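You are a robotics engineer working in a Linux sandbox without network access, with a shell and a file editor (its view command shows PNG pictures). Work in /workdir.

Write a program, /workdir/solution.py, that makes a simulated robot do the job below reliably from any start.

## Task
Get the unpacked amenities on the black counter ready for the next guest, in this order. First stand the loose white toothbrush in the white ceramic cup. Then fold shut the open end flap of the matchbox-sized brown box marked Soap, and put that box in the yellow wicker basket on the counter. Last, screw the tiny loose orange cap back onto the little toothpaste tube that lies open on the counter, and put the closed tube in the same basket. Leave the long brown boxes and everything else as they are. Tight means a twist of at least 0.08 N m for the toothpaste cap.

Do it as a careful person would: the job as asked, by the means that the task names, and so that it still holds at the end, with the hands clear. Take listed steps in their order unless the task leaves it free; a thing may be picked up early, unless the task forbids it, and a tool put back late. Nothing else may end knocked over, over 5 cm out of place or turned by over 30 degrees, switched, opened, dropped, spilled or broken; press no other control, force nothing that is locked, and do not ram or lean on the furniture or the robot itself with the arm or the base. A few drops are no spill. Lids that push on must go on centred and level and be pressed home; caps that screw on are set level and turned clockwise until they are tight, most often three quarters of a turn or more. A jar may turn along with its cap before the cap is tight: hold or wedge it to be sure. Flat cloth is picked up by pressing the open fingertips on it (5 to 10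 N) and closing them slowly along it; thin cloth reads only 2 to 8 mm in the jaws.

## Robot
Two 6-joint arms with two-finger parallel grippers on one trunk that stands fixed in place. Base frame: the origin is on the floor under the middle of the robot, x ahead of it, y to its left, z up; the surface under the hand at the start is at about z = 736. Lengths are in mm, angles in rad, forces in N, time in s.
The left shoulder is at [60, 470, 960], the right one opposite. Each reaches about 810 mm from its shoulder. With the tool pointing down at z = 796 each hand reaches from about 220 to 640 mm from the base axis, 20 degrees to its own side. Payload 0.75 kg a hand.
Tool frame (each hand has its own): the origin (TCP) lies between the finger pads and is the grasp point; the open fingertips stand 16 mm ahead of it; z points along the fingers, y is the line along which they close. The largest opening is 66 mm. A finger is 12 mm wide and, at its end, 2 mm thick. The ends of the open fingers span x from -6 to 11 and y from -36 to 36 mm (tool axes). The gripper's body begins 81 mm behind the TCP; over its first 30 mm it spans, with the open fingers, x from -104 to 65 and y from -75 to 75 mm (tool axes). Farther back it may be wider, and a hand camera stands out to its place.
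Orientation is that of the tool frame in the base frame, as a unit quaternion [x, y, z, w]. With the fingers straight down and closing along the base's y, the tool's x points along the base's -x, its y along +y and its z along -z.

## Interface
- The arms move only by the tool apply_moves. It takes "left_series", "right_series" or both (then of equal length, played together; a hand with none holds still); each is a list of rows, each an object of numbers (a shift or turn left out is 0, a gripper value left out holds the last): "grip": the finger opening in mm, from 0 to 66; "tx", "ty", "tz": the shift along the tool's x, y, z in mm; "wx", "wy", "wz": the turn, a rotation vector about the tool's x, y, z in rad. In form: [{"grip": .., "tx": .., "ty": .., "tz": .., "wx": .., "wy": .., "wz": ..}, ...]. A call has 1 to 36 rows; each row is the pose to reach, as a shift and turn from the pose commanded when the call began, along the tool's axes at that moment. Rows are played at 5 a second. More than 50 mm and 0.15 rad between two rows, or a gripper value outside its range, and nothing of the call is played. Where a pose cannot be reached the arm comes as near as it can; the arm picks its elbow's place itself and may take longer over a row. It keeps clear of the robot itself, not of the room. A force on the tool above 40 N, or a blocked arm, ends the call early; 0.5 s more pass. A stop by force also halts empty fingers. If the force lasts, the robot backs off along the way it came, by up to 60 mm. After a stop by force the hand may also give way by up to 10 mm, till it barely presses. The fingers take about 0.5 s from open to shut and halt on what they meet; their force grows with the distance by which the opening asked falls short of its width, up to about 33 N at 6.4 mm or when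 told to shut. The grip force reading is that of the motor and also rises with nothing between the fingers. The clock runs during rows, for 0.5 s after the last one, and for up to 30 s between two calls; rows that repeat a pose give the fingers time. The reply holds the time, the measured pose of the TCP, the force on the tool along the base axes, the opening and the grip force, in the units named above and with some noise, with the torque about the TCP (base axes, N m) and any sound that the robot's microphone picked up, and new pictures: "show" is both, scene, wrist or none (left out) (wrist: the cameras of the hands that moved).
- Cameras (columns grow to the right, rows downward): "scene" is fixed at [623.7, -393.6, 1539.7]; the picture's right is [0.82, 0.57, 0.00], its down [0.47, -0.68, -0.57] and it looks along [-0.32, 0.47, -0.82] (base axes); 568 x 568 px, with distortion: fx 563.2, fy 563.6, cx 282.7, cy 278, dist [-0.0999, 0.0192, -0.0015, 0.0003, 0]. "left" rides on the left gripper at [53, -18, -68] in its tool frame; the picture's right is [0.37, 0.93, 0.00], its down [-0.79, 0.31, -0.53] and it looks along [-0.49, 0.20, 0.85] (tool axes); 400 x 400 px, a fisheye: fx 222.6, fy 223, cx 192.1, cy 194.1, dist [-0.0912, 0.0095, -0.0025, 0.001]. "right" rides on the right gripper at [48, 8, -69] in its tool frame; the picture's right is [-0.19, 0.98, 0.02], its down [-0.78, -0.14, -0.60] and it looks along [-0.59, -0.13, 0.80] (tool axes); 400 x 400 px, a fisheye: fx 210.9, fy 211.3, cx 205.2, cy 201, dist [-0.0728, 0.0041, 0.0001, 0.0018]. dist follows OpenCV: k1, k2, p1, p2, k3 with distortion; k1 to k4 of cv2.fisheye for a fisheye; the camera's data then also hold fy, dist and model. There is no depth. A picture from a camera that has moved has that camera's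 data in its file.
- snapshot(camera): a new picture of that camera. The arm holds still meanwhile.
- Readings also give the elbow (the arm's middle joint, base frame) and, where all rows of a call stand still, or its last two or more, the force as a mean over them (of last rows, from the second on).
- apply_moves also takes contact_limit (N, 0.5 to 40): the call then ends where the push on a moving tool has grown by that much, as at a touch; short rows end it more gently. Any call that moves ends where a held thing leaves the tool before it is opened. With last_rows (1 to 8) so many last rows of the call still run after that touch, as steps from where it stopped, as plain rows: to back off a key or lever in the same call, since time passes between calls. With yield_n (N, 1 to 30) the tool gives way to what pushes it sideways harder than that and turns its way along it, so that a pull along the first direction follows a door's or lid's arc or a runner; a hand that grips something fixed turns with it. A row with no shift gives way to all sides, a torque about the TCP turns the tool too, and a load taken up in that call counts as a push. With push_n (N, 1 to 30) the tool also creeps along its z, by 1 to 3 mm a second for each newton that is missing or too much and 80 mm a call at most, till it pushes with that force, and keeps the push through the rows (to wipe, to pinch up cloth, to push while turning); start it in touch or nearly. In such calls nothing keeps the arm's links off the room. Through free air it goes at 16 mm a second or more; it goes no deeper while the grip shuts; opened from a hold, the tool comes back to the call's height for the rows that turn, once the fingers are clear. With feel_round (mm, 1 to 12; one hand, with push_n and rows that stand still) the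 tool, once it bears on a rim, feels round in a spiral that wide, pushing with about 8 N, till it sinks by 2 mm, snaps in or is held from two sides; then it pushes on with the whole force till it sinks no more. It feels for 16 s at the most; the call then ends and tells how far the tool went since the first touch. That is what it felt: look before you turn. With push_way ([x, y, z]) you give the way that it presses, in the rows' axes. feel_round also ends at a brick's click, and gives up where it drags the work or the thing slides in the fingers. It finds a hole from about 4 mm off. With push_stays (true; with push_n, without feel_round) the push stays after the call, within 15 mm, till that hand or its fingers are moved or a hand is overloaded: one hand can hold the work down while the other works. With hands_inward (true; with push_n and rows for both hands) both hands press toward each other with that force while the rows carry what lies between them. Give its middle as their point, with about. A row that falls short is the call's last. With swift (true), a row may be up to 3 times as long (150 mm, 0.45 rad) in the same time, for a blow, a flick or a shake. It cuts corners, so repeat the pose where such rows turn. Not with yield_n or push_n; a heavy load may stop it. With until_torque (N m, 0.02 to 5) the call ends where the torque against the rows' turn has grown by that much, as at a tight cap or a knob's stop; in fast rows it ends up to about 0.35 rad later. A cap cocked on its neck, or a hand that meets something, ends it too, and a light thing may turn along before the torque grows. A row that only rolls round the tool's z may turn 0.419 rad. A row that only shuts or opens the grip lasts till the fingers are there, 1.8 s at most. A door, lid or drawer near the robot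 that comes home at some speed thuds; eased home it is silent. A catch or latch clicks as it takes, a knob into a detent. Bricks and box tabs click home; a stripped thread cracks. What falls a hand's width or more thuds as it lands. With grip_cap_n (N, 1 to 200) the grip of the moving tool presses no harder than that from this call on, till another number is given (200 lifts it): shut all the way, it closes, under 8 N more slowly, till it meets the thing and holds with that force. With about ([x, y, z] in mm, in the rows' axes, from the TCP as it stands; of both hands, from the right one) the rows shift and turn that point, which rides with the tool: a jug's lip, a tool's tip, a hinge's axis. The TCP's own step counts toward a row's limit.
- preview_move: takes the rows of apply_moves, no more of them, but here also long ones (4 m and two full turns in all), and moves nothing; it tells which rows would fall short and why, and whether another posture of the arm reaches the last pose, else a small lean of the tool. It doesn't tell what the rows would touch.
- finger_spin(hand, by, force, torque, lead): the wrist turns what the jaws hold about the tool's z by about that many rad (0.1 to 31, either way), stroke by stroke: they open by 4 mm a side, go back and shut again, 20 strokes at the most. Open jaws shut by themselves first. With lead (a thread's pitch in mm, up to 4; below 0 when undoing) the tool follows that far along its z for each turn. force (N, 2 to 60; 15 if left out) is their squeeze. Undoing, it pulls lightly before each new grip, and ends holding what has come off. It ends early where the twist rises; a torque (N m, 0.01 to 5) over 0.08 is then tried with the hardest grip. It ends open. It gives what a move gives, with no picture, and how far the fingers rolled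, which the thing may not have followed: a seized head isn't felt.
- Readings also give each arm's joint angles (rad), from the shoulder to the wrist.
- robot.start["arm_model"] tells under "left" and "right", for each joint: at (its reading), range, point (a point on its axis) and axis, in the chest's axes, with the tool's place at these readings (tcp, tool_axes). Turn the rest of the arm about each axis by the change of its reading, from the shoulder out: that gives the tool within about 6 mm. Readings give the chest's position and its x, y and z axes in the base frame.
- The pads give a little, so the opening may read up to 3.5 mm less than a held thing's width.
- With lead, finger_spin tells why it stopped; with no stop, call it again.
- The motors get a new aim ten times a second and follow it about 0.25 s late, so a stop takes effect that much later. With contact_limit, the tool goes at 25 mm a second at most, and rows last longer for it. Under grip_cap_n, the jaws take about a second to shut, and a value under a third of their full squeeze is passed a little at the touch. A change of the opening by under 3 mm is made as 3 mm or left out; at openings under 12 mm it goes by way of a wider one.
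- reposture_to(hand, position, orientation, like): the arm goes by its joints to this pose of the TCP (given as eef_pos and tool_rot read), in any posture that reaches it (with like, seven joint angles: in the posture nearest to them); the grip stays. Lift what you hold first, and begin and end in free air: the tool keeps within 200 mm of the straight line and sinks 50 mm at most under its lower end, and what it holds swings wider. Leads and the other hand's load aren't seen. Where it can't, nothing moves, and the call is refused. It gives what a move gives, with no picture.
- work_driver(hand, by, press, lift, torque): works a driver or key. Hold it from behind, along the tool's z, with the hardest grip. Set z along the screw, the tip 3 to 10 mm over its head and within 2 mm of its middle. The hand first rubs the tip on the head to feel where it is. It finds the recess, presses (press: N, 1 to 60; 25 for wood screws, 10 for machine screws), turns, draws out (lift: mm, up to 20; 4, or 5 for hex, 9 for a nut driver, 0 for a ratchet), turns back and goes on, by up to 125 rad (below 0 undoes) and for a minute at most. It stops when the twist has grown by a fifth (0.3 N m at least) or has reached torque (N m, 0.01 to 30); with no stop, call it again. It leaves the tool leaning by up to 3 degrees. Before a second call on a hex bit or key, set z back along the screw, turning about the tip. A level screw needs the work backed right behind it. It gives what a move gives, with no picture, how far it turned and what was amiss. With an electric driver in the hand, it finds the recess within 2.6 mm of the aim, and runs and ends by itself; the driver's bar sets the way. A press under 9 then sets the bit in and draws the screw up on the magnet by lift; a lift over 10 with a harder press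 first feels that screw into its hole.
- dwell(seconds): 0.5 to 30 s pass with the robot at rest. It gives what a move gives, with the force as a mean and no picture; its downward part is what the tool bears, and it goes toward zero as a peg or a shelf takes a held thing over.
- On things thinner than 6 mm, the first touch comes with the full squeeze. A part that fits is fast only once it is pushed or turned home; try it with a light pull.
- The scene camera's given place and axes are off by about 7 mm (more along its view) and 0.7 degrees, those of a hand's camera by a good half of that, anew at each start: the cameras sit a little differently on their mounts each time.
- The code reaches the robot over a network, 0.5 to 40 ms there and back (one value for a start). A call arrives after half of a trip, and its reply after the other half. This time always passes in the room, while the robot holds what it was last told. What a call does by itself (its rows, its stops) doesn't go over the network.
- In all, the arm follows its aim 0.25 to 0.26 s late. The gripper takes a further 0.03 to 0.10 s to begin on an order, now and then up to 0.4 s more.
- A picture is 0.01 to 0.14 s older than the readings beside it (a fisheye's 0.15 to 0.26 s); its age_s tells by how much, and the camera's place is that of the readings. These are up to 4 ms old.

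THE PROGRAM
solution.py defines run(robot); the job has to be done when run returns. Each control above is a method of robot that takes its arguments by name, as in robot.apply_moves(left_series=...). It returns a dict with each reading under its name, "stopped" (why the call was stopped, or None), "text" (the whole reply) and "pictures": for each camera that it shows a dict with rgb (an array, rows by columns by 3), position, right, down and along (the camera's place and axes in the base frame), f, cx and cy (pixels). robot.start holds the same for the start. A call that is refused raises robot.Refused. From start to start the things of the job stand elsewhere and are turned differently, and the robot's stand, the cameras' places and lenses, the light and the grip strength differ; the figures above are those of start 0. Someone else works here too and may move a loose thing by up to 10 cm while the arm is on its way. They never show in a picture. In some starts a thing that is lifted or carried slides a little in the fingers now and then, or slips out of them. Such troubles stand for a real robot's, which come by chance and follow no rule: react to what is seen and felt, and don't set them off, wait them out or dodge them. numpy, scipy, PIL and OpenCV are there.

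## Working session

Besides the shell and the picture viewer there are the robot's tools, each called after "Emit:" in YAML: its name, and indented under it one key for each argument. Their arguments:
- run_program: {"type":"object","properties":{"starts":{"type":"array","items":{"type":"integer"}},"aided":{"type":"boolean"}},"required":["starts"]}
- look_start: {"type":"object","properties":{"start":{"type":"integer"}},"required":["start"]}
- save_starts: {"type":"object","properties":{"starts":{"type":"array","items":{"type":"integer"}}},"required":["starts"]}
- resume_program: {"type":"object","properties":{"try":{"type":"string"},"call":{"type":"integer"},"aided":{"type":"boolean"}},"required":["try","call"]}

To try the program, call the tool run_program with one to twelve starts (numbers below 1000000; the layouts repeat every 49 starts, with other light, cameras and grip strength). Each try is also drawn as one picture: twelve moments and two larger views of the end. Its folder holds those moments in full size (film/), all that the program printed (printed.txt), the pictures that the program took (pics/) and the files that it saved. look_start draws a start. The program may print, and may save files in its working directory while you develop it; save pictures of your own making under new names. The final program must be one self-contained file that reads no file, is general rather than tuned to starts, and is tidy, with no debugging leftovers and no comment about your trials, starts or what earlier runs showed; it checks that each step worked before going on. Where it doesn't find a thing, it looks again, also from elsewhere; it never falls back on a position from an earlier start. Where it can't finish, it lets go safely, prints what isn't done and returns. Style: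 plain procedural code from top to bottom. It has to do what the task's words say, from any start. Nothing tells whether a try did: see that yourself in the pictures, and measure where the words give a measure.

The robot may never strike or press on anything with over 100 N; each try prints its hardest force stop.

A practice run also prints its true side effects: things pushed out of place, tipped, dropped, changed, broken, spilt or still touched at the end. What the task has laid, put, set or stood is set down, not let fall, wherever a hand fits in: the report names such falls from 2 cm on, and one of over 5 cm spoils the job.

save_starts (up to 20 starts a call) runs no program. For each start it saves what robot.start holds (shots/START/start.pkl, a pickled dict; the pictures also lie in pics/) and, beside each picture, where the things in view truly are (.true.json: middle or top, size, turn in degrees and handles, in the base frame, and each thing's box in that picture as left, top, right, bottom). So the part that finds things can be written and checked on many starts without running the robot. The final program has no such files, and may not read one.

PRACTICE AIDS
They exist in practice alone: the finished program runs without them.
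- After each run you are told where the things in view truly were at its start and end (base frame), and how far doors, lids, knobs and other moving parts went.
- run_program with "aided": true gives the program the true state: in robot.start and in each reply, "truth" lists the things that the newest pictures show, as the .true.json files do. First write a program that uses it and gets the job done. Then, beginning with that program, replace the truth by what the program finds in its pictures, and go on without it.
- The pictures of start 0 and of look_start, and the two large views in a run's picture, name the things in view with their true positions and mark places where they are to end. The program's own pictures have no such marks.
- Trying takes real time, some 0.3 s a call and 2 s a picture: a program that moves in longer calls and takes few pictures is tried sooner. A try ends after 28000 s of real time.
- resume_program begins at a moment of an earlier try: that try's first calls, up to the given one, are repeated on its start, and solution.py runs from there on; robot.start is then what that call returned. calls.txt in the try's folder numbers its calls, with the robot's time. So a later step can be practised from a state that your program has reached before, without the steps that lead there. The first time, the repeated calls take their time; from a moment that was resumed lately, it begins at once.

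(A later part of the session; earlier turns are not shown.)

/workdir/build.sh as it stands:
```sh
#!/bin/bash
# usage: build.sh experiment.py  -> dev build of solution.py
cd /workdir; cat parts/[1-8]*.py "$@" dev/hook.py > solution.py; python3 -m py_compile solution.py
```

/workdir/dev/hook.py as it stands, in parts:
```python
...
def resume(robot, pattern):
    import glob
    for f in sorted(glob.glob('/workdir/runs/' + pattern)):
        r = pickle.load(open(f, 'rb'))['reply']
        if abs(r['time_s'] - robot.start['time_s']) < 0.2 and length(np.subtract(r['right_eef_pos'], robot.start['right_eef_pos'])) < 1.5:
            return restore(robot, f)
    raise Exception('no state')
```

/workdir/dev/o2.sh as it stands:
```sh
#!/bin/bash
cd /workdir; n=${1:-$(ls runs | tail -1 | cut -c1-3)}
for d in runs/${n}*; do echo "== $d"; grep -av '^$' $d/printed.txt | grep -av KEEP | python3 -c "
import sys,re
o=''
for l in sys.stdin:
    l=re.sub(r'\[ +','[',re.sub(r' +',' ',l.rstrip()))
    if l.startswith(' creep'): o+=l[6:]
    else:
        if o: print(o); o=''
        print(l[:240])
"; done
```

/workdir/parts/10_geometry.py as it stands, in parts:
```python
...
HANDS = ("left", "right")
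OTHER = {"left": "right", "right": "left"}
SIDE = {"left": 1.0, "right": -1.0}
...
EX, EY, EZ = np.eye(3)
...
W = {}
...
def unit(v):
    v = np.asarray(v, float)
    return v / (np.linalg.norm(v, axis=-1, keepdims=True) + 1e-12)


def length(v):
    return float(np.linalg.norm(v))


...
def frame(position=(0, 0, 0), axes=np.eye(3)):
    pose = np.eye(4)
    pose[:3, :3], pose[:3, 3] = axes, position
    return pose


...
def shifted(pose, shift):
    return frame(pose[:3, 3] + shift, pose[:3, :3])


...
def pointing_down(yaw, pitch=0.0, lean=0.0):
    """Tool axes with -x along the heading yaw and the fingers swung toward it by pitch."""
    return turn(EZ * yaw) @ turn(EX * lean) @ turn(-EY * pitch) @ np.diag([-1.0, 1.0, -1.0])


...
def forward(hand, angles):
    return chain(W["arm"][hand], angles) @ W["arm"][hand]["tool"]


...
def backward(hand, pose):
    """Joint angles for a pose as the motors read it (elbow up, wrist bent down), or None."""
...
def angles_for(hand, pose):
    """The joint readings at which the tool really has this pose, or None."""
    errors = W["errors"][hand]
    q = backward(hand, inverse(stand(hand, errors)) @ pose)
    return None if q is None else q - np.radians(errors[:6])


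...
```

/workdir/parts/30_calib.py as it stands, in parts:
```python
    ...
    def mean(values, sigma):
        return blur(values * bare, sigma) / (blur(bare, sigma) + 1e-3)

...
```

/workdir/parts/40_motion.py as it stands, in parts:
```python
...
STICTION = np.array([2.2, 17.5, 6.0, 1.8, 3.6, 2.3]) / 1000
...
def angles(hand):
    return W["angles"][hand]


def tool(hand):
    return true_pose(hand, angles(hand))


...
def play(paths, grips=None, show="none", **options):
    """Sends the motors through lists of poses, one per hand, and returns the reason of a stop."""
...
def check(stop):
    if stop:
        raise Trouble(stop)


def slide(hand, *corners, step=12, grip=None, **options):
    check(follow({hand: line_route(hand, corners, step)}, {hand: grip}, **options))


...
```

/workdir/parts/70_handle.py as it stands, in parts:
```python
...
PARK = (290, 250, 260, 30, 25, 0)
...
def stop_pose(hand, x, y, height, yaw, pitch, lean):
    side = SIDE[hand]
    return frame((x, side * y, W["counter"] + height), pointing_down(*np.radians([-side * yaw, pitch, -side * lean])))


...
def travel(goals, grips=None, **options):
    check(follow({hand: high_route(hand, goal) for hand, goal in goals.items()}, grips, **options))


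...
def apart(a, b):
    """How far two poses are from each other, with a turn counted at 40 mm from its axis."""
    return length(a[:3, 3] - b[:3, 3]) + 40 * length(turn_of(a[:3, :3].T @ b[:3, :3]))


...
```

Emit:
run_program:
  starts: [2,7,8,9]
  aided: true

```text
start 2: the program ran to its end; ended at 376 s after 219 calls; force stops 0; side effects: toothpaste is still touched; picture: runs/033_start2/film.png
truly, at the start (base frame, mm): toothbrush middle [438.0, -175.0, 735.0], turned 14.0 degrees; toothbrush cup top [645.0, -149.0, 735.0], turned -101.0 degrees; right end flap middle [395.0, 125.0, 750.0], turned to 122.0 degrees (shut 0.0, open 165.0); soap box middle [401.0, 158.0, 737.0], turned -100.0 degrees; counter basket middle [596.0, 70.0, 764.0], turned 95.0 degrees; toothpaste tube middle [428.0, -33.0, 736.0], turned 5.0 degrees; toothpaste cap middle [390.0, -53.0, 735.0], turned -104.0 degrees; shampoo bottle cap middle [655.0, 253.0, 797.0], turned -92.0 degrees
truly, at the end (base frame, mm): toothbrush middle [438.0, -175.0, 735.0], turned 14.0 degrees; toothbrush cup top [645.0, -149.0, 735.0], turned -101.0 degrees; right end flap middle [395.0, 125.0, 750.0], turned to 122.0 degrees (shut 0.0, open 165.0); soap box middle [401.0, 158.0, 737.0], turned -100.0 degrees; counter basket middle [596.0, 70.0, 764.0], turned 95.0 degrees; toothpaste tube middle [349.0, 57.0, 830.0], turned -98.0 degrees; toothpaste cap middle [349.0, 26.0, 840.0], turned -177.0 degrees; toothbrush cup middle [645.0, -149.0, 779.0], turned -101.0 degrees; shampoo bottle cap middle [655.0, 253.0, 797.0], turned -92.0 degrees; small shampoo bottle middle [655.0, 253.0, 765.0], turned -92.0 degrees; body wash bottle cap middle [659.0, 332.0,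 797.0], turned -84.0 degrees; small body wash bottle middle [659.0, 332.0, 765.0], turned -84.0 degrees; lotion bottle cap middle [637.0, 397.0, 797.0], turned -71.0 degrees
truly, parts that move: right end flap turns from 0 (shut) to 165 (open) degrees: 122 at the start, 122 to 122 on the way, 122 at the end; left end flap turns from 0 (shut) to 165 (open) degrees: -0 at the start, -0 to -0 on the way, -0 at the end; left end flap turns from 0 (shut) to 165 (open) degrees: -0 at the start, -0 to -0 on the way, -0 at the end; left end flap turns from 0 (shut) to 165 (open) degrees: -0 at the start, -0 to -0 on the way, -0 at the end; top drawer slides from 0 (shut) to 380 (open) mm: 0 at the start, 0 to 0 on the way, 0 at the end; right cabinet door turns from 0 (shut) to 100 (open) degrees: 0 at the start, 0 to 0 on the way, 0 at the end

start 7: the program ran to its end; ended at 372 s after 218 calls; force stops 0; side effects: toothpaste is still touched; picture: runs/033_start7/film.png
truly, at the start (base frame, mm): toothbrush middle [365.0, -212.0, 735.0], turned -153.0 degrees; toothbrush cup top [595.0, -193.0, 735.0], turned -83.0 degrees; right end flap middle [353.0, 98.0, 749.0], turned to 118.2 degrees (shut 0.0, open 165.0); soap box middle [351.0, 131.0, 737.0], turned -87.0 degrees; counter basket middle [502.0, -10.0, 764.0], turned 19.0 degrees; toothpaste tube middle [373.0, -75.0, 735.0], turned 6.0 degrees; toothpaste cap middle [339.0, -108.0, 734.0], turned -58.0 degrees; toothbrush cup middle [595.0, -193.0, 779.0], turned -83.0 degrees; shampoo bottle cap middle [611.0, 213.0, 797.0], turned -69.0 degrees; body wash bottle cap middle [596.0, 295.0, 797.0], turned -67.0 degrees; small shampoo bottle middle [611.0, 213.0, 765.0], turned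 -69.0 degrees; lotion bottle cap middle [579.0, 362.0, 797.0], turned -62.0 degrees; small body wash bottle middle [596.0, 295.0, 765.0], turned -67.0 degrees; small lotion bottle middle [579.0, 362.0, 765.0], turned -62.0 degrees
truly, at the end (base frame, mm): toothbrush middle [365.0, -212.0, 735.0], turned -153.0 degrees; toothbrush cup top [595.0, -193.0, 735.0], turned -83.0 degrees; right end flap middle [353.0, 98.0, 749.0], turned to 118.2 degrees (shut 0.0, open 165.0); soap box middle [351.0, 131.0, 737.0], turned -87.0 degrees; counter basket middle [502.0, -10.0, 764.0], turned 19.0 degrees; toothpaste tube middle [351.0, 55.0, 826.0], turned -17.0 degrees; toothpaste cap middle [351.0, 26.0, 833.0], turned 15.0 degrees; shampoo bottle cap middle [611.0, 213.0, 797.0], turned -69.0 degrees; small shampoo bottle middle [611.0, 213.0, 765.0], turned -69.0 degrees; toothbrush cup middle [595.0, -193.0, 779.0], turned -83.0 degrees; body wash bottle cap middle [596.0, 295.0, 797.0], turned -67.0 degrees; small body wash bottle middle [596.0, 295.0, 765.0], turned -67.0 degrees; left end flap middle [666.0, -116.0, 734.0], turned to -0.0 degrees (shut 0.0, open 165.0); lotion bottle cap middle [579.0, 362.0, 797.0], turned -62.0 degrees; small lotion bottle middle [579.0, 362.0, 765.0], turned -62.0 degrees; comb box middle [685.0, -210.0, 735.0], turned 102.0 degrees
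truly, parts that move: right end flap turns from 0 (shut) to 165 (open) degrees: 118.2 at the start, 118.2 to 118.2 on the way, 118.2 at the end; left end flap turns from 0 (shut) to 165 (open) degrees: -0 at the start, -0 to -0 on the way, -0 at the end; left end flap turns from 0 (shut) to 165 (open) degrees: -0 at the start, -0 to -0 on the way, -0 at the end; left end flap turns from 0 (shut) to 165 (open) degrees: -0 at the start, -0 to -0 on the way, -0 at the end

start 8: the program ran to its end; ended at 292 s after 167 calls; force stops 0; side effects: toothpaste is still touched; toothpaste/cap is still touched; picture: runs/033_start8/film.png
truly, at the start (base frame, mm): toothbrush middle [387.0, -154.0, 740.0], turned -8.0 degrees; toothbrush cup top [585.0, -196.0, 739.0], turned -100.0 degrees; right end flap middle [352.0, 120.0, 755.0], turned to 129.3 degrees (shut 0.0, open 165.0); soap box middle [345.0, 152.0, 741.0], turned -78.0 degrees; counter basket middle [524.0, 1.0, 768.0], turned -170.0 degrees; toothpaste tube middle [359.0, -57.0, 740.0], turned 4.0 degrees; toothpaste cap middle [324.0, -70.0, 739.0], turned -75.0 degrees; toothbrush cup middle [585.0, -196.0, 783.0], turned -100.0 degrees; shampoo bottle cap middle [589.0, 228.0, 801.0], turned -93.0 degrees; small shampoo bottle middle [589.0, 228.0, 769.0], turned -93.0 degrees; body wash bottle cap middle [600.0, 309.0, 801.0], turned -98.0 degrees; lotion bottle cap middle [595.0, 361.0, 801.0], turned -5.0 degrees; small body wash bottle middle [600.0, 309.0, 769.0], turned -98.0 degrees; comb box middle [668.0, -215.0, 739.0], turned 96.0 degrees; small lotion bottle middle [595.0, 361.0, 769.0], turned -5.0 degrees
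truly, at the end (base frame, mm): toothbrush middle [387.0, -154.0, 740.0], turned -8.0 degrees; right end flap middle [352.0, 120.0, 755.0], turned to 129.3 degrees (shut 0.0, open 165.0); soap box middle [345.0, 152.0, 741.0], turned -78.0 degrees; counter basket middle [524.0, 1.0, 768.0], turned -170.0 degrees; toothpaste tube middle [348.0, 54.0, 832.0], turned 1.0 degrees; toothpaste cap middle [348.0, 26.0, 842.0], turned -100.0 degrees; left end flap middle [340.0, 177.0, 741.0], turned to -0.0 degrees (shut 0.0, open 165.0); shampoo bottle cap middle [589.0, 228.0, 801.0], turned -93.0 degrees; small shampoo bottle middle [589.0, 228.0, 769.0], turned -93.0 degrees; toothbrush cup middle [585.0, -196.0, 783.0], turned -100.0 degrees; body wash bottle cap middle [600.0, 309.0, 801.0], turned -98.0 degrees; small body wash bottle middle [600.0, 309.0, 769.0], turned -98.0 degrees; left end flap middle [658.0, -119.0, 739.0], turned to -0.0 degrees (shut 0.0, open 165.0); lotion bottle cap middle [595.0, 361.0, 801.0], turned -5.0 degrees; small lotion bottle middle [595.0, 361.0, 769.0], turned -5.0 degrees; comb box middle [668.0, -215.0, 739.0], turned 96.0 degrees
truly, parts that move: right end flap turns from 0 (shut) to 165 (open) degrees: 129.3 at the start, 129.3 to 129.3 on the way, 129.3 at the end; left end flap turns from 0 (shut) to 165 (open) degrees: -0 at the start, -0 to -0 on the way, -0 at the end; left end flap turns from 0 (shut) to 165 (open) degrees: -0 at the start, -0 to -0 on the way, -0 at the end; left end flap turns from 0 (shut) to 165 (open) degrees: -0 at the start, -0 to -0 on the way, -0 at the end; right end flap turns from 0 (shut) to 165 (open) degrees: 129.3 at the start, 129.3 to 129.3 on the way, 129.3 at the end; right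 end flap turns from 0 (shut) to 165 (open) degrees: -0 at the start, -0 to -0 on the way, -0 at the end; right end flap turns from 0 (shut) to 165 (open) degrees: -0 at the start, -0 to -0 on the way, -0 at the end

start 9: the program ran to its end; ended at 386 s after 227 calls; force stops 0; side effects: toothpaste is still touched; picture: runs/033_start9/film.png
truly, at the start (base frame, mm): toothbrush middle [491.0, -163.0, 748.0], turned -175.0 degrees; toothbrush cup top [636.0, -241.0, 748.0], turned -100.0 degrees; right end flap middle [438.0, 77.0, 763.0], turned to 132.1 degrees (shut 0.0, open 165.0); soap box middle [435.0, 109.0, 750.0], turned -84.0 degrees; counter basket middle [602.0, -16.0, 777.0], turned -33.0 degrees; toothpaste tube middle [424.0, -90.0, 749.0], turned -4.0 degrees; toothpaste cap middle [387.0, -94.0, 748.0], turned -134.0 degrees; shampoo bottle cap middle [695.0, 168.0, 810.0], turned -58.0 degrees; toothbrush cup middle [636.0, -241.0, 792.0], turned -100.0 degrees; small shampoo bottle middle [695.0, 168.0, 778.0], turned -58.0 degrees; body wash bottle cap middle [707.0, 233.0, 810.0], turned -37.0 degrees; small body wash bottle middle [707.0, 233.0, 778.0], turned -37.0 degrees; lotion bottle cap middle [709.0, 288.0, 810.0], turned -50.0 degrees
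truly, at the end (base frame, mm): toothbrush middle [491.0, -163.0, 748.0], turned -175.0 degrees; toothbrush cup top [636.0, -241.0, 748.0], turned -100.0 degrees; right end flap middle [438.0, 77.0, 763.0], turned to 132.1 degrees (shut 0.0, open 165.0); soap box middle [435.0, 109.0, 750.0], turned -84.0 degrees; counter basket middle [566.0, 39.0, 777.0], turned -33.0 degrees; toothpaste tube middle [354.0, 53.0, 841.0], turned -95.0 degrees; toothpaste cap middle [353.0, 23.0, 855.0], turned 127.0 degrees; shampoo bottle cap middle [695.0, 168.0, 810.0], turned -58.0 degrees; small shampoo bottle middle [695.0, 168.0, 778.0], turned -58.0 degrees; toothbrush cup middle [636.0, -241.0, 792.0], turned -100.0 degrees; body wash bottle cap middle [707.0, 233.0, 810.0], turned -37.0 degrees; small body wash bottle middle [707.0, 233.0, 778.0], turned -37.0 degrees; lotion bottle cap middle [709.0, 288.0, 810.0], turned -50.0 degrees; left end flap middle [722.0, -189.0, 747.0], turned to -0.0 degrees (shut 0.0, open 165.0); small lotion bottle middle [709.0, 288.0, 778.0], turned -50.0 degrees
truly, parts that move: right end flap turns from 0 (shut) to 165 (open) degrees: 132.1 at the start, 132.1 to 132.1 on the way, 132.1 at the end; right end flap turns from 0 (shut) to 165 (open) degrees: 132.1 at the start, 132.1 to 132.1 on the way, 132.1 at the end; left end flap turns from 0 (shut) to 165 (open) degrees: -0 at the start, -0 to -0 on the way, -0 at the end; right end flap turns from 0 (shut) to 165 (open) degrees: -0 at the start, -0 to -0 on the way, -0 at the end; left end flap turns from 0 (shut) to 165 (open) degrees: -0 at the start, -0 to -0 on the way, -0 at the end; left end flap turns from 0 (shut) to 165 (open) degrees: -0 at the start, -0 to -0 on the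 way, -0 at the end; top drawer slides from 0 (shut) to 380 (open) mm: 0 at the start, 0 to 0 on the way, 0 at the end; middle drawer slides from 0 (shut) to 380 (open) mm: 0 at the start, 0 to 0 on the way, 0 at the end
```

```bash
cd /workdir && dev/o2.sh | grep -v '^ \[' 
```

```text
== runs/033_start2
calibration 0.4064310114725543 26
[-0.51 0. 16. ]
 fit [-0.9 1. 0.2 5.5 5.5 1.6 0.9 -3. 5.2 -1.5 2.6 -2.1] [0.64 0.91 0.94 0.92]
 fit [-0. -0. -0.1 -0. -1. -1.1 -0.2 1.5 1.3 0.4 -0.8 1.4] [0.62 0.89 0.71 0.93]
 fit [-0.1 -0. 0.1 0.1 1. -0.3 -0.1 0.5 1.4 -0.1 -0.5 0.3] [0.63 0.87 0.72 0.21]
 fit [-0.5 0.1 0. 0.6 3.3 0. -0.2 -0.1 2.2 -0. -0.3 -0.4] [0.64 0.82 0.72 0.86]
[-0.18 0.47 14.87] 0.9922979620835152
[83 t=182] pushed [0. 0. 0.] [-0.6 1.5 -2.1] q0.9 F17 10.5
 fit [0.1 0. -0.5 0.1 0.8 -0.5 0. -0.3 0. 0.1 -0.3 -0.1] [0.57 0.66 0.58 0.82]
[84 t=182] seen [-0.3 1.4 -1.2] q0.9 F17 10.5 d=-2.6 66/70
[88 t=188] turn [2.2 -1.2 -1.5] T 0.06 [0.1 1. -1.4] q1.8 F17 10.5
[92 t=193] turn [1.7 -0.3 -1.9] T -0.11 [0.8 0.3 -1.2] q2.8 F14 10.5
 fit [-0.4 -0.2 0.2 -0.7 -1. 1.7 -0.2 -0.5 -0.4 -0.6 -0.3 -0.1] [0.57 0.69 0.17 0.44]
[94 t=195] open [1.8 0.5 -1.3] q2.8 F10 25.5 d=-3.6 67/67
[104 t=211] shut [-0.6 -0.3 -1.4] q-2.8 F17 10.8
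[108 t=216] turn [0.2 -0.2 0.2] T 0.02 [0.2 1.2 -1.9] q-1.8 F15 10.5
[112 t=222] turn [0. 0.1 -0. ] T -0.16 [2.2 1.6 -2.2] q-0.9 F11 10.5
[116 t=227] turn [-0. 1. -0.9] T 0.03 [3.2 0.1 -2.5] q0.1 F10 10.5
[120 t=232] turn [0. 2.1 -1.1] T -0.16 [2.1 -1.1 -3. ] q1.0 F2 10.5
[124 t=238] turn [0.9 1.9 -1.6] T 0.01 [1.7 -1.5 -3.4] q2.0 F-3 10.5
[128 t=243] turn [3. -0.3 -1.6] T -0.13 [1.1 -1.3 -3.8] q2.9 F-2 10.5
 fit [-0.2 -0.2 0. 0.4 -0.3 0.7 -0.1 -0.9 -0.2 1.3 -0.1 -0.1] [0.66 0.72 0.13 0.18]
[130 t=245] open [2.7 0.3 -2.8] q2.9 F-4 25.5 d=-4.9 67/67
[141 t=262] shut [0.4 1.3 -3. ] q-2.8 F16 10.8
[145 t=267] turn [0. 0. 0.] T -0.06 [1.3 2.3 -3.4] q-1.9 F10 10.5
[149 t=272] turn [-0.1 0.3 -0.2] T -0.14 [2.8 2.5 -3.9] q-0.9 F12 10.5
[153 t=278] turn [-0.3 0.7 -0.5] T -0.03 [3.6 1.2 -4.4] q0.1 F13 10.5
[157 t=283] turn [-0.4 1.6 -1.3] T -0.26 [2.6 0.8 -4.9] q1.0 F4 10.5
[161 t=288] turn [0.1 2.3 -1.9] T -0.15 [2.2 -1.2 -5.5] q2.0 F0 10.5
[165 t=294] turn [1.2 0.6 -1.4] T -0.23 [2.2 -0.1 -6. ] q2.8 F-6 10.5
 fit [-0.1 0. -0.4 0. -0.4 0.5 -0.1 -1.2 -0.2 0.5 -0.7 0.4] [0.6 0.67 0.15 0.13]
[167 t=296] open [3.7 0.5 -4.2] q2.9 F-3 25.5 d=-5.9 72/72
[177 t=312] shut [-0.1 1.5 -3.8] q-2.8 F12 10.8
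[181 t=317] turn [0.3 -1.7 0.8] T -0.11 [1.1 4.7 -4.3] q-1.9 F16 10.5
[185 t=322] turn [-0.3 -0.7 0.5] T -0.07 [4.9 4.9 -4.6] q-0.9 F17 10.5
[189 t=328] turn [-0.4 1.1 -0.3] T -0.18 [4.6 1.7 -5.3] q0.1 F17 10.8
[193 t=333] turn [-0.4 1.2 -0.6] T -0.16 [3.3 2.3 -5.6] q1.0 F13 10.8
[197 t=338] turn [-0.4 1.4 -0.8] T -0.29 [3.9 1.6 -6.4] q2.0 F8 10.5
[201 t=344] turn [0. 0.9 -0.7] T -0.13 [4. 1.5 -6.9] q2.9 F7 10.5
 fit [0. 0. 0.2 0.2 -0.8 -0.7 -0.1 0.3 0. 0.1 1.1 -0. ] [0.63 0.3 0.14 0.13]
[203 t=345] open [3.1 0.4 -9.7] q2.9 F3 25.5 d=-5.9 73/73
[214 t=366] shut [-0.5 0.3 -9.8] q-2.8 F12 11.9
 fit [-0.2 0.1 -0.2 -0.2 -0.9 0.5 -0.2 -0.6 -0.2 0. 0.5 -1.4] [0.66 0.32 0.34 0.4 ]
[216 t=369] seen [2. -0. -10.5] q-2.8 F13 25.9 d=-5.9 73/73
[219 t=376] away [-3.3 -0.6 14.5] q0.8 F-9 25.9 d=-5.9 73/73
== runs/033_start7
calibration 0.40983790099596934 26
[2.82 -0. 17.54]
 fit [2. 0.3 0.8 2.8 2.5 1.7 0.5 -1.2 4.4 -1. -1.9 -1.6] [0.87 0.89 0.83 0.91]
 fit [0. -0. -0.2 -0.2 -1.3 -0.7 -0.2 0.7 1.2 0.2 0.1 0.7] [0.9 0.82 0.88 0.9 ]
 fit [0. -0. 0. 0.1 0.4 -0. 0. -0.2 0.5 0. 0. -0.1] [0.88 0.89 0.81 0.55]
 fit [0.2 -0.1 0.1 0.1 0.5 -0.1 0.1 -0.1 0.4 -0.1 -0.3 -0.3] [0.89 0.77 0.58 0.91]
[3.66 0.36 16.79] 0.9390508780591861
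[80 t=176] pushed [0. 0. 0.] [0. 0. -1.9] q0.7 F17 9.8
 fit [0. -0. -0.2 0.2 0.2 -0.3 -0. -0.1 -0.1 0. -0.1 -0. ] [0.75 0.88 0.58 0.93]
[81 t=177] seen [0.3 0.1 -1.5] q0.7 F18 9.8 d=-3.7 63/65
[85 t=182] turn [1.7 2.3 -3.8] T -0.16 [0.5 -0. -1.6] q1.7 F3 9.8
[89 t=188] turn [4.2 0.4 -4.5] T -0.05 [0.5 -0.6 -1.7] q2.7 F-6 9.8
[93 t=193] turn [4.5 -0.7 -3.9] T -0.07 [0.5 -0.4 -1.8] q2.9 F-6 9.8
 fit [0.3 0.2 0.1 0.2 1.3 1.1 -0.2 -0.1 -0.1 -0.5 0.3 -0. ] [0.82 0.88 0.27 0.46]
[95 t=195] open [0.6 -0.2 -2.3] q2.9 F-7 25.7 d=-4.1 64/64
[104 t=210] shut [0.7 0. -2.6] q-2.8 F13 9.8
[108 t=215] turn [0.1 1.1 -0.3] T 0.03 [0.1 -1.9 -2.5] q-1.9 F12 9.8
[112 t=221] turn [0.1 1.3 -0.3] T -0.08 [-1.3 -2.4 -2.9] q-0.9 F7 9.8
[116 t=226] turn [0.1 1.4 -0.4] T -0.16 [-2.4 -1.8 -3.8] q0.1 F8 9.8
[120 t=231] turn [0.3 0.6 -0.4] T 0.03 [-2.6 -0.2 -4.1] q1.0 F4 9.8
[124 t=237] turn [0.2 0.2 0.1] T -0.02 [-0.8 1.2 -4.3] q2.0 F3 9.8
[128 t=242] turn [0.3 -0.1 0.1] T 0.03 [1. 0.6 -4.4] q2.9 F8 9.8
 fit [-0.1 -0.2 -0.2 0.8 3.5 0.2 -0.1 -1.3 -0. 0.1 -0.2 -0.5] [0.73 0.94 0.28 0.31]
[130 t=244] open [-0.2 -0.1 -4.2] q2.9 F-2 25.7 d=-5.0 64/64
[141 t=261] shut [0.6 0.3 -5. ] q-2.8 F11 9.8
[145 t=266] turn [-0.3 1.3 -0.7] T -0.06 [0.1 -1.8 -5.3] q-1.9 F14 9.8
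[149 t=272] turn [-0.3 1.3 -0.7] T -0.20 [-0.9 -1.8 -5.4] q-0.9 F8 9.9
[153 t=277] turn [-0.3 1. -0.6] T -0.23 [-0.5 -0.5 -5.8] q0.1 F8 9.9
[157 t=282] turn [-0.4 1.2 -0.7] T -0.22 [-0.6 0.3 -6.2] q1.0 F0 9.8
[161 t=288] turn [-0.3 1.4 -0.7] T -0.11 [0.3 -0.7 -6.5] q2.0 F-0 9.8
[165 t=293] turn [0.2 0.3 -0.6] T -0.22 [1.2 -0.4 -6.8] q2.9 F-3 9.8
 fit [-0.2 0. -0.1 -0.6 -0.8 0.4 -0.1 -1.8 -0.2 -0. -1.1 -0.6] [0.79 0.73 0.3 0.49]
[167 t=296] open [2.6 -0.5 -4.4] q2.9 F-1 25.7 d=-5.3 71/71
[177 t=312] shut [0.9 -1. -5.1] q-2.8 F12 9.8
[181 t=317] turn [0.4 -1. 0.6] T -0.05 [0.3 1.5 -5.4] q-1.9 F16 9.8
[185 t=323] turn [0.2 -1.1 0.7] T -0.13 [3. 2.9 -6.2] q-0.9 F12 9.8
[189 t=328] turn [-0.3 -0.1 -0. ] T -0.19 [6. 0.7 -7. ] q0.1 F11 9.6
[193 t=333] turn [-0.8 2.5 -1.3] T -0.30 [5.4 -2.5 -6.9] q1.0 F6 9.8
[197 t=339] turn [0.2 4.4 -3.6] T -0.26 [2.9 -7.7 -7.1] q2.0 F1 9.8
[201 t=344] turn [1.6 3.6 -3.9] T -0.06 [-3.7 -8.7 -6.6] q2.9 F-7 6.1
 fit [0.1 0. -0.3 -1.3 1.1 -0.5 0. -0.1 0. 1.1 0.4 -1. ] [0.78 0.05 0.16 0.02]
[203 t=347] open [-4. -3.7 -10.3] q2.9 F-1 26.0 d=-5.2 75/75
[213 t=362] shut [1. -0.9 -10.7] q-2.8 F14 9.8
 fit [-0.3 -0. -0.4 0.1 -2.3 -0.4 0.1 -1.1 0.2 -0.6 -0.8 -1.3] [0.69 0.54 0.24 0.46]
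[215 t=365] seen [2.4 -0.4 -9.6] q-2.8 F12 25.7 d=-5.2 75/75
[218 t=372] away [-0.8 -0.5 15. ] q0.9 F-9 25.7 d=-5.2 75/75
== runs/033_start8
calibration 0.3964649361340287 26
[-1.21 0. 16.12]
 fit [1.2 0.3 1.1 1.4 0.3 -1.4 -0. 2. 3.4 -0.9 -1.4 1.9] [0.8 0.86 0.95 0.91]
 fit [-0.3 0. -0.1 -0.1 -0.4 0.3 0.1 -0.8 -0.1 -0.1 0.9 -0.7] [0.75 0.92 0.87 0.63]
 fit [-0. 0. 0. -0. -0. 0.4 0.1 -0.6 -0.3 0.1 0.4 -0.7] [0.75 0.92 0.82 0.31]
 fit [-0. 0. -0. 0. -0.1 -0.1 0. -0.2 0.1 -0. -0. 0. ] [0.79 0.92 0.88 0.91]
[-1.99 0.17 16.57] 0.959846643192935
[57 t=138] pushed [0. 0. 0.] [0.2 -0.8 -2.2] q0.8 F16 9.6
 fit [-0.1 -0.1 -0.5 -0.3 -0.9 -0.5 0. -0.1 -0. -0.2 -0.2 0.2] [0.65 0.66 0.76 0.85]
[58 t=139] seen [1.2 -0.9 -1.3] q0.8 F16 9.6 d=-1.9 62/61
[62 t=144] turn [0.4 2.7 -2.8] T 0.02 [0.9 -1.2 -1.4] q1.8 F8 9.6
[66 t=150] turn [0.6 2.7 -2.7] T -0.02 [0.3 -1.7 -1.8] q2.7 F5 9.6
[70 t=154] turn [0.7 2.4 -2.5] T -0.16 [0.3 -1.7 -1.9] q2.8 F-4 9.6
 fit [0.1 0.1 0. -0. -1.1 -0.9 0.2 -0.2 -0.2 0.9 0.4 0.9] [0.65 0.81 0.43 0.7 ]
[72 t=156] open [-1. -0.1 -2.6] q2.8 F-2 25.6 d=-2.4 62/62
[82 t=172] shut [-0.2 0.3 -3.2] q-2.8 F14 9.6
[86 t=178] turn [0.3 0.1 -0.6] T 0.03 [-0.3 0. -3.3] q-1.8 F14 9.6
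[90 t=183] turn [0.3 -0. -0.6] T 0.04 [-0.3 0.1 -3.9] q-0.9 F14 9.6
[94 t=189] turn [-0. 1. -0.9] T -0.05 [-0.4 -0.4 -4. ] q0.1 F9 9.6
[98 t=194] turn [-0. 1.4 -1.3] T -0.15 [-0.8 0.1 -4. ] q1.0 F-1 9.6
[102 t=199] turn [1.1 0.7 -1.9] T -0.18 [-0.6 0.1 -4.3] q2.0 F-0 9.6
[106 t=205] turn [2.3 -0.3 -2.4] T 0.06 [-0.2 0.2 -4.6] q2.9 F-2 9.6
 fit [-0.2 -0.1 -0.1 -0. -0.6 -0.5 -0.2 -1.1 -0. 0.2 -0.2 0. ] [0.69 0.58 0.41 0.55]
[108 t=207] open [0.3 -0. -3.7] q2.9 F-2 25.6 d=-4.1 62/62
[119 t=224] shut [-0.4 0.1 -4.4] q-2.8 F13 9.6
[123 t=229] turn [-0.1 0.4 -0.3] T -0.06 [-0.3 0.6 -4.4] q-1.9 F11 9.6
[127 t=235] turn [-0.1 0.3 -0.3] T -0.13 [-0. 0.7 -4.8] q-0.9 F9 9.6
[131 t=240] turn [-0.5 1.2 -0.6] T -0.14 [0.6 0.8 -5.4] q0.1 F10 9.6
[135 t=245] turn [-0.6 1.9 -0.9] T -0.10 [-0.6 0.5 -5.8] q1.0 F4 9.6
[139 t=251] turn [-0.5 1.4 -1.1] T -0.12 [0.2 0.3 -6.4] q2.0 F-1 9.6
[143 t=256] turn [1. 0.7 -1.6] T -0.27 [-0.4 -0.7 -6.9] q2.8 F-4 9.6
 fit [-0. 0.2 -0.2 0. -0.2 -0.8 -0.2 -0.7 -0.2 1.3 1.6 -1.1] [0.69 0.61 0.35 0.65]
[145 t=258] open [-0.3 -0.4 -9.2] q2.8 F-4 25.6 d=-5.5 62/62
[154 t=273] shut [-0.6 1. -9. ] q-2.8 F10 9.6
[158 t=279] turn [0. 0.2 -0.1] T -0.08 [0.6 1.3 -9. ] q-1.8 F13 9.6
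[162 t=284] turn [-0.5 1.9 -0.8] T -0.14 [0.5 -1.8 -8.9] q-0.9 F14 9.6
[166 t=290] turn [0. 2.6 -2.4] T -0.03 [-5.1 -3.7 -8.8] q0.1 F7 7.5
Traceback (most recent call last):
 File "solution.py", line 1433, in run
 _run(Spy(robot))
 ~~~~^^^^^^^^^^^^
 File "solution.py", line 1394, in run
 if stroke(rest): break
 ~~~~~~^^^^^^
 File "solution.py", line 1342, in stroke
 advance(-0.5 * pushed - EZ * 0.4 * angle, angle)
 ~~~~~~~^^^^^^^^^^^^^^^^^^^^^^^^^^^^^^^^^^^^^^^^^
 File "solution.py", line 1325, in advance
 check(play({"right": path + path[-1:] * 2}))
 ~~~~~^^^^^^^^^^^^^^^^^^^^^^^^^^^^^^^^^^^^^^^
 File "solution.py", line 479, in check
 raise Trouble(stop)
<run_path>.Trouble: stopped in row 6 (right hand): the held thing left the tool; the commanded pose is now the measured one
== runs/033_start9
calibration 0.40538815916633353 26
[3.64 -0. 22.01]
 fit [1.2 -2.2 0.3 -4.1 1.1 0. -0.1 1.8 5.3 -1.7 -2. 0.6] [0.65 0.93 0.95 0.92]
 fit [-0.1 -0. -0. -0.2 -0.6 -0.3 0.1 -0.1 1.5 -0.3 -0.2 -0.5] [0.62 0.91 0.66 0.86]
 fit [-0.2 0.1 -0. -0.2 -0.2 0.4 0.2 -0.8 1.4 0.2 0.7 -0.6] [0.6 0.93 0.67 0.78]
 fit [0.1 0. -0. -0.1 -0.3 -0.1 -0.1 0.1 0.9 -0. -0.3 -0.1] [0.57 0.8 0.58 0.78]
[3.72 0.15 22.92] 1.0770182439328837
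[75 t=171] pushed [0. 0. 0.] [-0.2 0.8 0.4] q0.7 F14 10.6
 fit [-0. -0. -0.4 -0.1 -1.3 -0.6 -0. -0.1 -0.2 0.1 -0.3 -0.3] [0.58 0.91 0.64 0.86]
[76 t=172] seen [1.4 1. 1.2] q0.7 F13 10.6 d=0.0 63/62
 fit [0.2 0.1 0.4 0.1 1.1 -0.1 -0. 0.1 -0.2 0. 0.4 0.4] [0.59 0.9 0.63 0.91]
[90 t=187] pushed [-0.4 0.2 0. ] [0.5 -0.8 -1.8] q0.8 F17 10.6
 fit [0.2 -0. -0. -0.4 -0.9 -0.2 -0. -0.1 -0.1 -0. 0.5 0.6] [0.56 0.87 0.49 0.71]
[91 t=188] seen [0.2 -0.9 -1.7] q0.8 F17 10.6 d=-1.8 61/61
[95 t=194] turn [2.2 6.6 -4.8] T -0.07 [0.1 -1.9 -1.9] q1.7 F-2 10.6
[99 t=199] turn [4.3 3.6 -4.2] T -0.17 [-1.5 -2.6 -2.3] q2.7 F-7 10.6
[103 t=204] turn [4.5 2. -3.4] T -0.17 [-1.1 -2.3 -2.5] q2.9 F-9 10.6
 fit [-0.2 -0. -0.4 0.5 2. -0.1 0. -0.3 0.2 1.5 -0.9 -1. ] [0.47 0.87 0.31 0.73]
[105 t=206] open [-0.5 -1.2 -2.2] q2.9 F-9 25.8 d=-2.3 61/61
[114 t=221] shut [-0. 0.2 -2.5] q-2.8 F8 10.8
[118 t=226] turn [0. -0.1 0.1] T -0.17 [-0.1 0.3 -2.6] q-1.9 F11 10.6
[122 t=232] turn [0. 0. 0.1] T -0.02 [0.2 0.3 -3. ] q-0.9 F12 10.6
[126 t=237] turn [-0.2 0.5 -0.3] T -0.14 [-0.2 0.4 -3.3] q0.1 F10 10.6
[130 t=242] turn [-0.4 1.7 -0.7] T -0.07 [-0.2 0.8 -3.6] q1.0 F3 10.6
[134 t=248] turn [-0.2 1.4 -1. ] T -0.17 [0.4 1.2 -3.7] q2.0 F-1 10.6
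[138 t=253] turn [0.5 0.6 -0.8] T -0.06 [0.7 0.8 -4.4] q2.9 F1 10.6
 fit [-0.1 -0.1 -0.1 0.8 1.7 -2.1 0. -0.6 0.4 -0. -0.3 -0.5] [0.52 0.71 0.23 0.68]
[140 t=255] open [-0.4 -0.1 -4.2] q2.9 F-2 25.8 d=-4.5 63/63
[150 t=271] shut [-1.2 0.2 -4.8] q-2.8 F13 10.8
[154 t=277] turn [0. -0.1 0.1] T -0.19 [-1.1 2.2 -5.2] q-1.9 F11 10.6
[158 t=282] turn [0.1 -0.2 0.2] T 0.01 [0.4 2.7 -5.4] q-0.9 F11 10.6
[162 t=288] turn [-0.3 1.4 -0.4] T 0.03 [1.6 2.2 -5.6] q0.1 F7 10.6
[166 t=293] turn [-0.6 2.3 -1. ] T -0.30 [-0. 1.2 -6. ] q1.0 F1 10.6
[170 t=298] turn [-0.3 1.7 -0.8] T -0.27 [0.8 2.3 -6.4] q2.0 F-4 10.6
[174 t=304] turn [0.4 0.8 -0.8] T -0.30 [2.1 2.2 -6.5] q2.9 F-3 10.6
 fit [0. -0.1 -0.6 0.5 1.7 -0.5 0. 0.6 0.4 0. 0.7 -0.5] [0.54 0.62 0.12 0.1 ]
[176 t=306] open [2.9 -0.5 -10.9] q2.9 F-5 25.8 d=-5.0 65/65
[186 t=322] shut [-0.2 1. -11.4] q-2.8 F10 10.9
[190 t=327] turn [0.1 -0.4 0.5] T -0.33 [-0. 2.5 -11.6] q-1.9 F8 11.2
[194 t=333] turn [0.1 -0.4 0.5] T -0.24 [3.1 4. -11.8] q-0.9 F12 11.9
[198 t=338] turn [-0.3 0.9 -0.4] T -0.12 [2. 2.4 -11.9] q0.1 F10 10.8
[202 t=344] turn [-0.5 2.6 -1.3] T -0.42 [-0.1 1.7 -12.1] q1.0 F2 11.1
[206 t=349] turn [-0.3 3.2 -2. ] T -0.30 [1.3 -0.5 -12.5] q2.0 F1 11.5
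[210 t=354] turn [0.5 2.3 -2.4] T -0.24 [-1.1 -1.6 -12.9] q2.9 F-3 11.3
 fit [-0.1 -0.1 -0.9 0.9 0.4 0.2 -0. -0.2 0.1 0.5 0.2 -0.4] [0.38 0.35 0.1 0.16]
[212 t=356] open [0.6 0.6 -13.7] q2.9 F-4 26.3 d=-5.4 65/65
[222 t=377] shut [-0.3 3. -12.9] q-2.8 F9 13.4
 fit [-0.2 0.1 0.3 0.1 -1.4 0.5 -0. -0.1 0. -1.1 -0.1 -0.7] [0.4 0.26 0.15 0.08]
[224 t=379] seen [1.6 0.1 -14.8] q-2.8 F7 26.5 d=-5.4 65/65
[227 t=386] away [-5.5 -0.8 14.1] q0.8 F-13 26.5 d=-5.4 65/65
```

```bash
cd /workdir && dev/o2.sh | grep -A2 '^calib' | cut -c1-400; cat runs/033_start2/calls.txt | sed -n '12,72p' | cut -c1-110 | head -5
```

```text
calibration 0.4064310114725543 26
 [-3. 0.1 5.6] [-1.9 -0.1 3.8] [-2. -0.6 3.4] [-1.6 -0.7 2. ] [-0.3 -0.2 1. ] [-0.3 -0.2 1. ] [0.7 0.4 -0.6] [-3.1 0.2 5.4] [-2.1 -0.3 4.3] [-1.1 -0.6 3.4] [1. -1. 0.2] [-0.1 0.3 6.3] [-0.7 0.6 5. ] [-1.9 0.9 1.5] [-1.7 0.9 -1.8]
[-0.51 0. 16. ]
--
calibration 0.40983790099596934 26
 [1.8 0.4 6.7] [1.5 0.5 5.3] [1. -0. 4.] [-0.2 -0.8 1.8] [-0.8 -1.6 0.1] [-1.6 -1.4 4.8] [-0. -1.8 3.1] [1.6 -1.8 0.4] [-0.3 -0.2 5. ] [0.2 -0.3 3.8] [0.4 -0.5 2.3] [1.1 -0.6 0.9] [1.2 -0.7 0.8] [2.4 -0.2 0.8] [1.4 -0. -0.3]
[2.82 -0. 17.54]
--
calibration 0.3964649361340287 26
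 [-0.6 -0.2 4. ] [2.5 -1.1 1. ] [0.3 0.5 6.1] [-1.3 0.2 3.8] [-2. 0.7 1.7] [-3.2 1.6 -1.6]
[-1.21 0. 16.12]
--
calibration 0.40538815916633353 26
 [1.1 0.4 4.5] [0.8 -0.6 2.7] [0.3 -0.5 2. ] [0.1 -0.4 0.2] [-2.5 0.2 5.7] [-2.1 0.4 4.2] [-2.2 0.8 3.8] [-1.4 0.8 1.8] [-1.8 1.4 1.3] [-2.4 1.8 0.9] [0.5 -0.6 6.3] [1.2 -1. 5.5] [2. -1.5 5.3] [2.7 -1.7 4.8]
[3.64 -0. 22.01]
12 38.7 s apply_moves
13 62.2 s apply_moves
14 63.9 s apply_moves
15 64.6 s apply_moves
16 66.7 s apply_moves
```

```bash
cd /workdir && cat > exp/e26.py <<'E'
def inch(hand, shift, kick):
    q, aim = angles(hand), backward(hand, W["aim"][hand])
    change = angles_for(hand, shifted(tool(hand), shift)) - angles_for(hand, tool(hand))
    way = np.sign(change) * (np.abs(change) > 0.0007)
    slack = np.maximum(STICTION - kick - way * (aim - q - W["sag"][hand]), 0)
    check(play({hand: [forward(hand, aim + change + way * slack)] * 3}))

def creep2(hand, miss, way, step, press, kick, gain):
    expected = miss() @ way; n = 0
    while 0.3 < miss() @ way < expected + press:
        ahead = np.clip(0.8 * miss() @ way, 0.6, step)
        aside = miss() - way * (miss() @ way)
        inch(hand, way * ahead + gain * aside / max(1, length(aside) / 2), kick)
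        expected -= ahead; n += 1
    return n

def run(robot):
    resume(robot, '033*/W_cal.pkl')
    rng = np.random.default_rng(0); R = {}
    for k in range(12):
        hand = HANDS[k % 2]
        goal = frame((rng.uniform(320, 430), SIDE[hand] * rng.uniform(50, 120), W['counter'] + 50), pointing_down(-SIDE[hand] * rng.uniform(0, 2)))
        if apart(tool(OTHER[hand]), stop_pose(OTHER[hand], *PARK)) > 30: travel({OTHER[hand]: stop_pose(OTHER[hand], *PARK)})
        miss = lambda: (goal - tool(hand))[:3, 3]
        for name in ('one', 'three', 'kick3', 'kick1', 'kick3g4', 'nokickg3'):
            travel({hand: shifted(goal, [*rng.uniform(-4, 4, 2), 40])}); slide(hand, shifted(goal, [*rng.uniform(-1, 1, 2), 20]), step=8); n = 0
            if name == 'one': slide(hand, goal, step=4)
            elif name == 'three':
                for h in (9, 3, 0): slide(hand, shifted(goal, EZ * h), step=4)
            else:
                slide(hand, shifted(goal, EZ * 8), step=5)
                n = creep2(hand, miss, -EZ, 1.5, 8, *{'kick3': (0.003, 0.7), 'kick1': (0.001, 0.7), 'kick3g4': (0.003, 0.4), 'nokickg3': (1, 0.3)}[name])
            rad = unit((goal[:3, 3] - W['arm'][hand]['points'][1]) * (1, 1, 0))
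            R.setdefault(name, []).append([miss() @ rad, miss() @ np.cross(EZ, rad), miss()[2], n])
    for name, r in R.items(): print(name, np.mean(r, 0), np.std(r, 0), np.abs(r).max(0))
E
./build.sh exp/e26.py
```

```text
(no output)
```

Emit:
resume_program:
  try: "033_start2"
  call: 12

```text
start 2: the program ran to its end; ended at 939 s after 599 calls; force stops 0; side effects: none; picture: runs/034_start2/film.png
truly, at the start (base frame, mm): toothbrush middle [438.0, -175.0, 735.0], turned 14.0 degrees; toothbrush cup top [645.0, -149.0, 735.0], turned -101.0 degrees; right end flap middle [395.0, 125.0, 750.0], turned to 122.0 degrees (shut 0.0, open 165.0); soap box middle [401.0, 158.0, 737.0], turned -100.0 degrees; counter basket middle [596.0, 70.0, 764.0], turned 95.0 degrees; toothpaste tube middle [428.0, -33.0, 736.0], turned 5.0 degrees; toothpaste cap middle [390.0, -53.0, 735.0], turned -104.0 degrees; shampoo bottle cap middle [655.0, 253.0, 797.0], turned -92.0 degrees
truly, at the end (base frame, mm): toothbrush middle [438.0, -175.0, 735.0], turned 14.0 degrees; toothbrush cup top [645.0, -149.0, 735.0], turned -101.0 degrees; right end flap middle [395.0, 125.0, 750.0], turned to 122.0 degrees (shut 0.0, open 165.0); soap box middle [401.0, 158.0, 737.0], turned -100.0 degrees; counter basket middle [596.0, 70.0, 764.0], turned 95.0 degrees; toothpaste tube middle [428.0, -33.0, 736.0], turned 5.0 degrees; toothpaste cap middle [390.0, -53.0, 735.0], turned -104.0 degrees; toothbrush cup middle [645.0, -149.0, 779.0], turned -101.0 degrees; soap bar middle [401.0, 158.0, 736.0], turned -100.0 degrees; comb box middle [741.0, -179.0, 735.0], turned 93.0 degrees; travel dental kit box middle [811.0, -180.0, 739.0], turned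 -85.0 degrees; shampoo bottle cap middle [655.0, 253.0, 797.0], turned -92.0 degrees; small shampoo bottle middle [655.0, 253.0, 765.0], turned -92.0 degrees; lotion bottle cap middle [637.0, 397.0, 797.0], turned -71.0 degrees; body wash bottle cap middle [659.0, 332.0, 797.0], turned -84.0 degrees; small lotion bottle middle [637.0, 397.0, 765.0], turned -71.0 degrees
truly, parts that move: right end flap turns from 0 (shut) to 165 (open) degrees: 122 at the start, 122 to 122 on the way, 122 at the end; top drawer slides from 0 (shut) to 380 (open) mm: 0 at the start, 0 to 0 on the way, 0 at the end; right cabinet door turns from 0 (shut) to 100 (open) degrees: 0 at the start, 0 to 0 on the way, 0 at the end; middle drawer slides from 0 (shut) to 380 (open) mm: 0 at the start, 0 to 0 on the way, 0 at the end
```

```bash
cd /workdir && dev/o2.sh; grep -a KEEP runs/033*/printed.txt | cut -c6-14,28-
```

```text
== runs/034_start2
one [-0.2 -0.1 0.12 0. ] [0.71 0.53 0.73 0. ] [1.19 0.85 1.58 0. ]
three [0.06 -0.11 -0.01 0. ] [0.63 0.29 0.61 0. ] [1.13 0.51 1.27 0. ]
kick3 [0.43 0.17 0.27 7.25] [0.46 0.32 0.65 1.48] [1.53 0.75 1.79 10. ]
kick1 [-0.05 0.01 0.39 7. ] [0.53 0.29 0.57 0.82] [1.14 0.61 1.8 8. ]
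kick3g4 [0.03 0. 0.45 7.17] [0.98 0.28 0.48 0.9 ] [2.08 0.64 1.19 9. ]
nokickg3 [0.3 -0.05 0.51 7.58] [0.79 0.24 0.49 1.11] [1.68 0.37 1.23 9. ]
033_start:[12 t=39] KEEP cal
033_start:[58 t=140] KEEP held
033_start:[69 t=167] KEEP near
033_start:[84 t=182] KEEP seated
033_start:[214 t=366] KEEP tight
033_start:[219 t=376] KEEP end
033_start:[12 t=39] KEEP cal
033_start:[56 t=135] KEEP held
033_start:[67 t=163] KEEP near
033_start:[81 t=177] KEEP seated
033_start:[213 t=362] KEEP tight
033_start:[218 t=372] KEEP end
033_start:[12 t=39] KEEP cal
033_start:[34 t=98] KEEP held
033_start:[45 t=125] KEEP near
033_start:[58 t=139] KEEP seated
033_start:[167 t=292] KEEP end
033_start:[12 t=39] KEEP cal
033_start:[55 t=134] KEEP held
033_start:[66 t=161] KEEP near
033_start:[91 t=188] KEEP seated
033_start:[222 t=377] KEEP tight
033_start:[227 t=386] KEEP end
```

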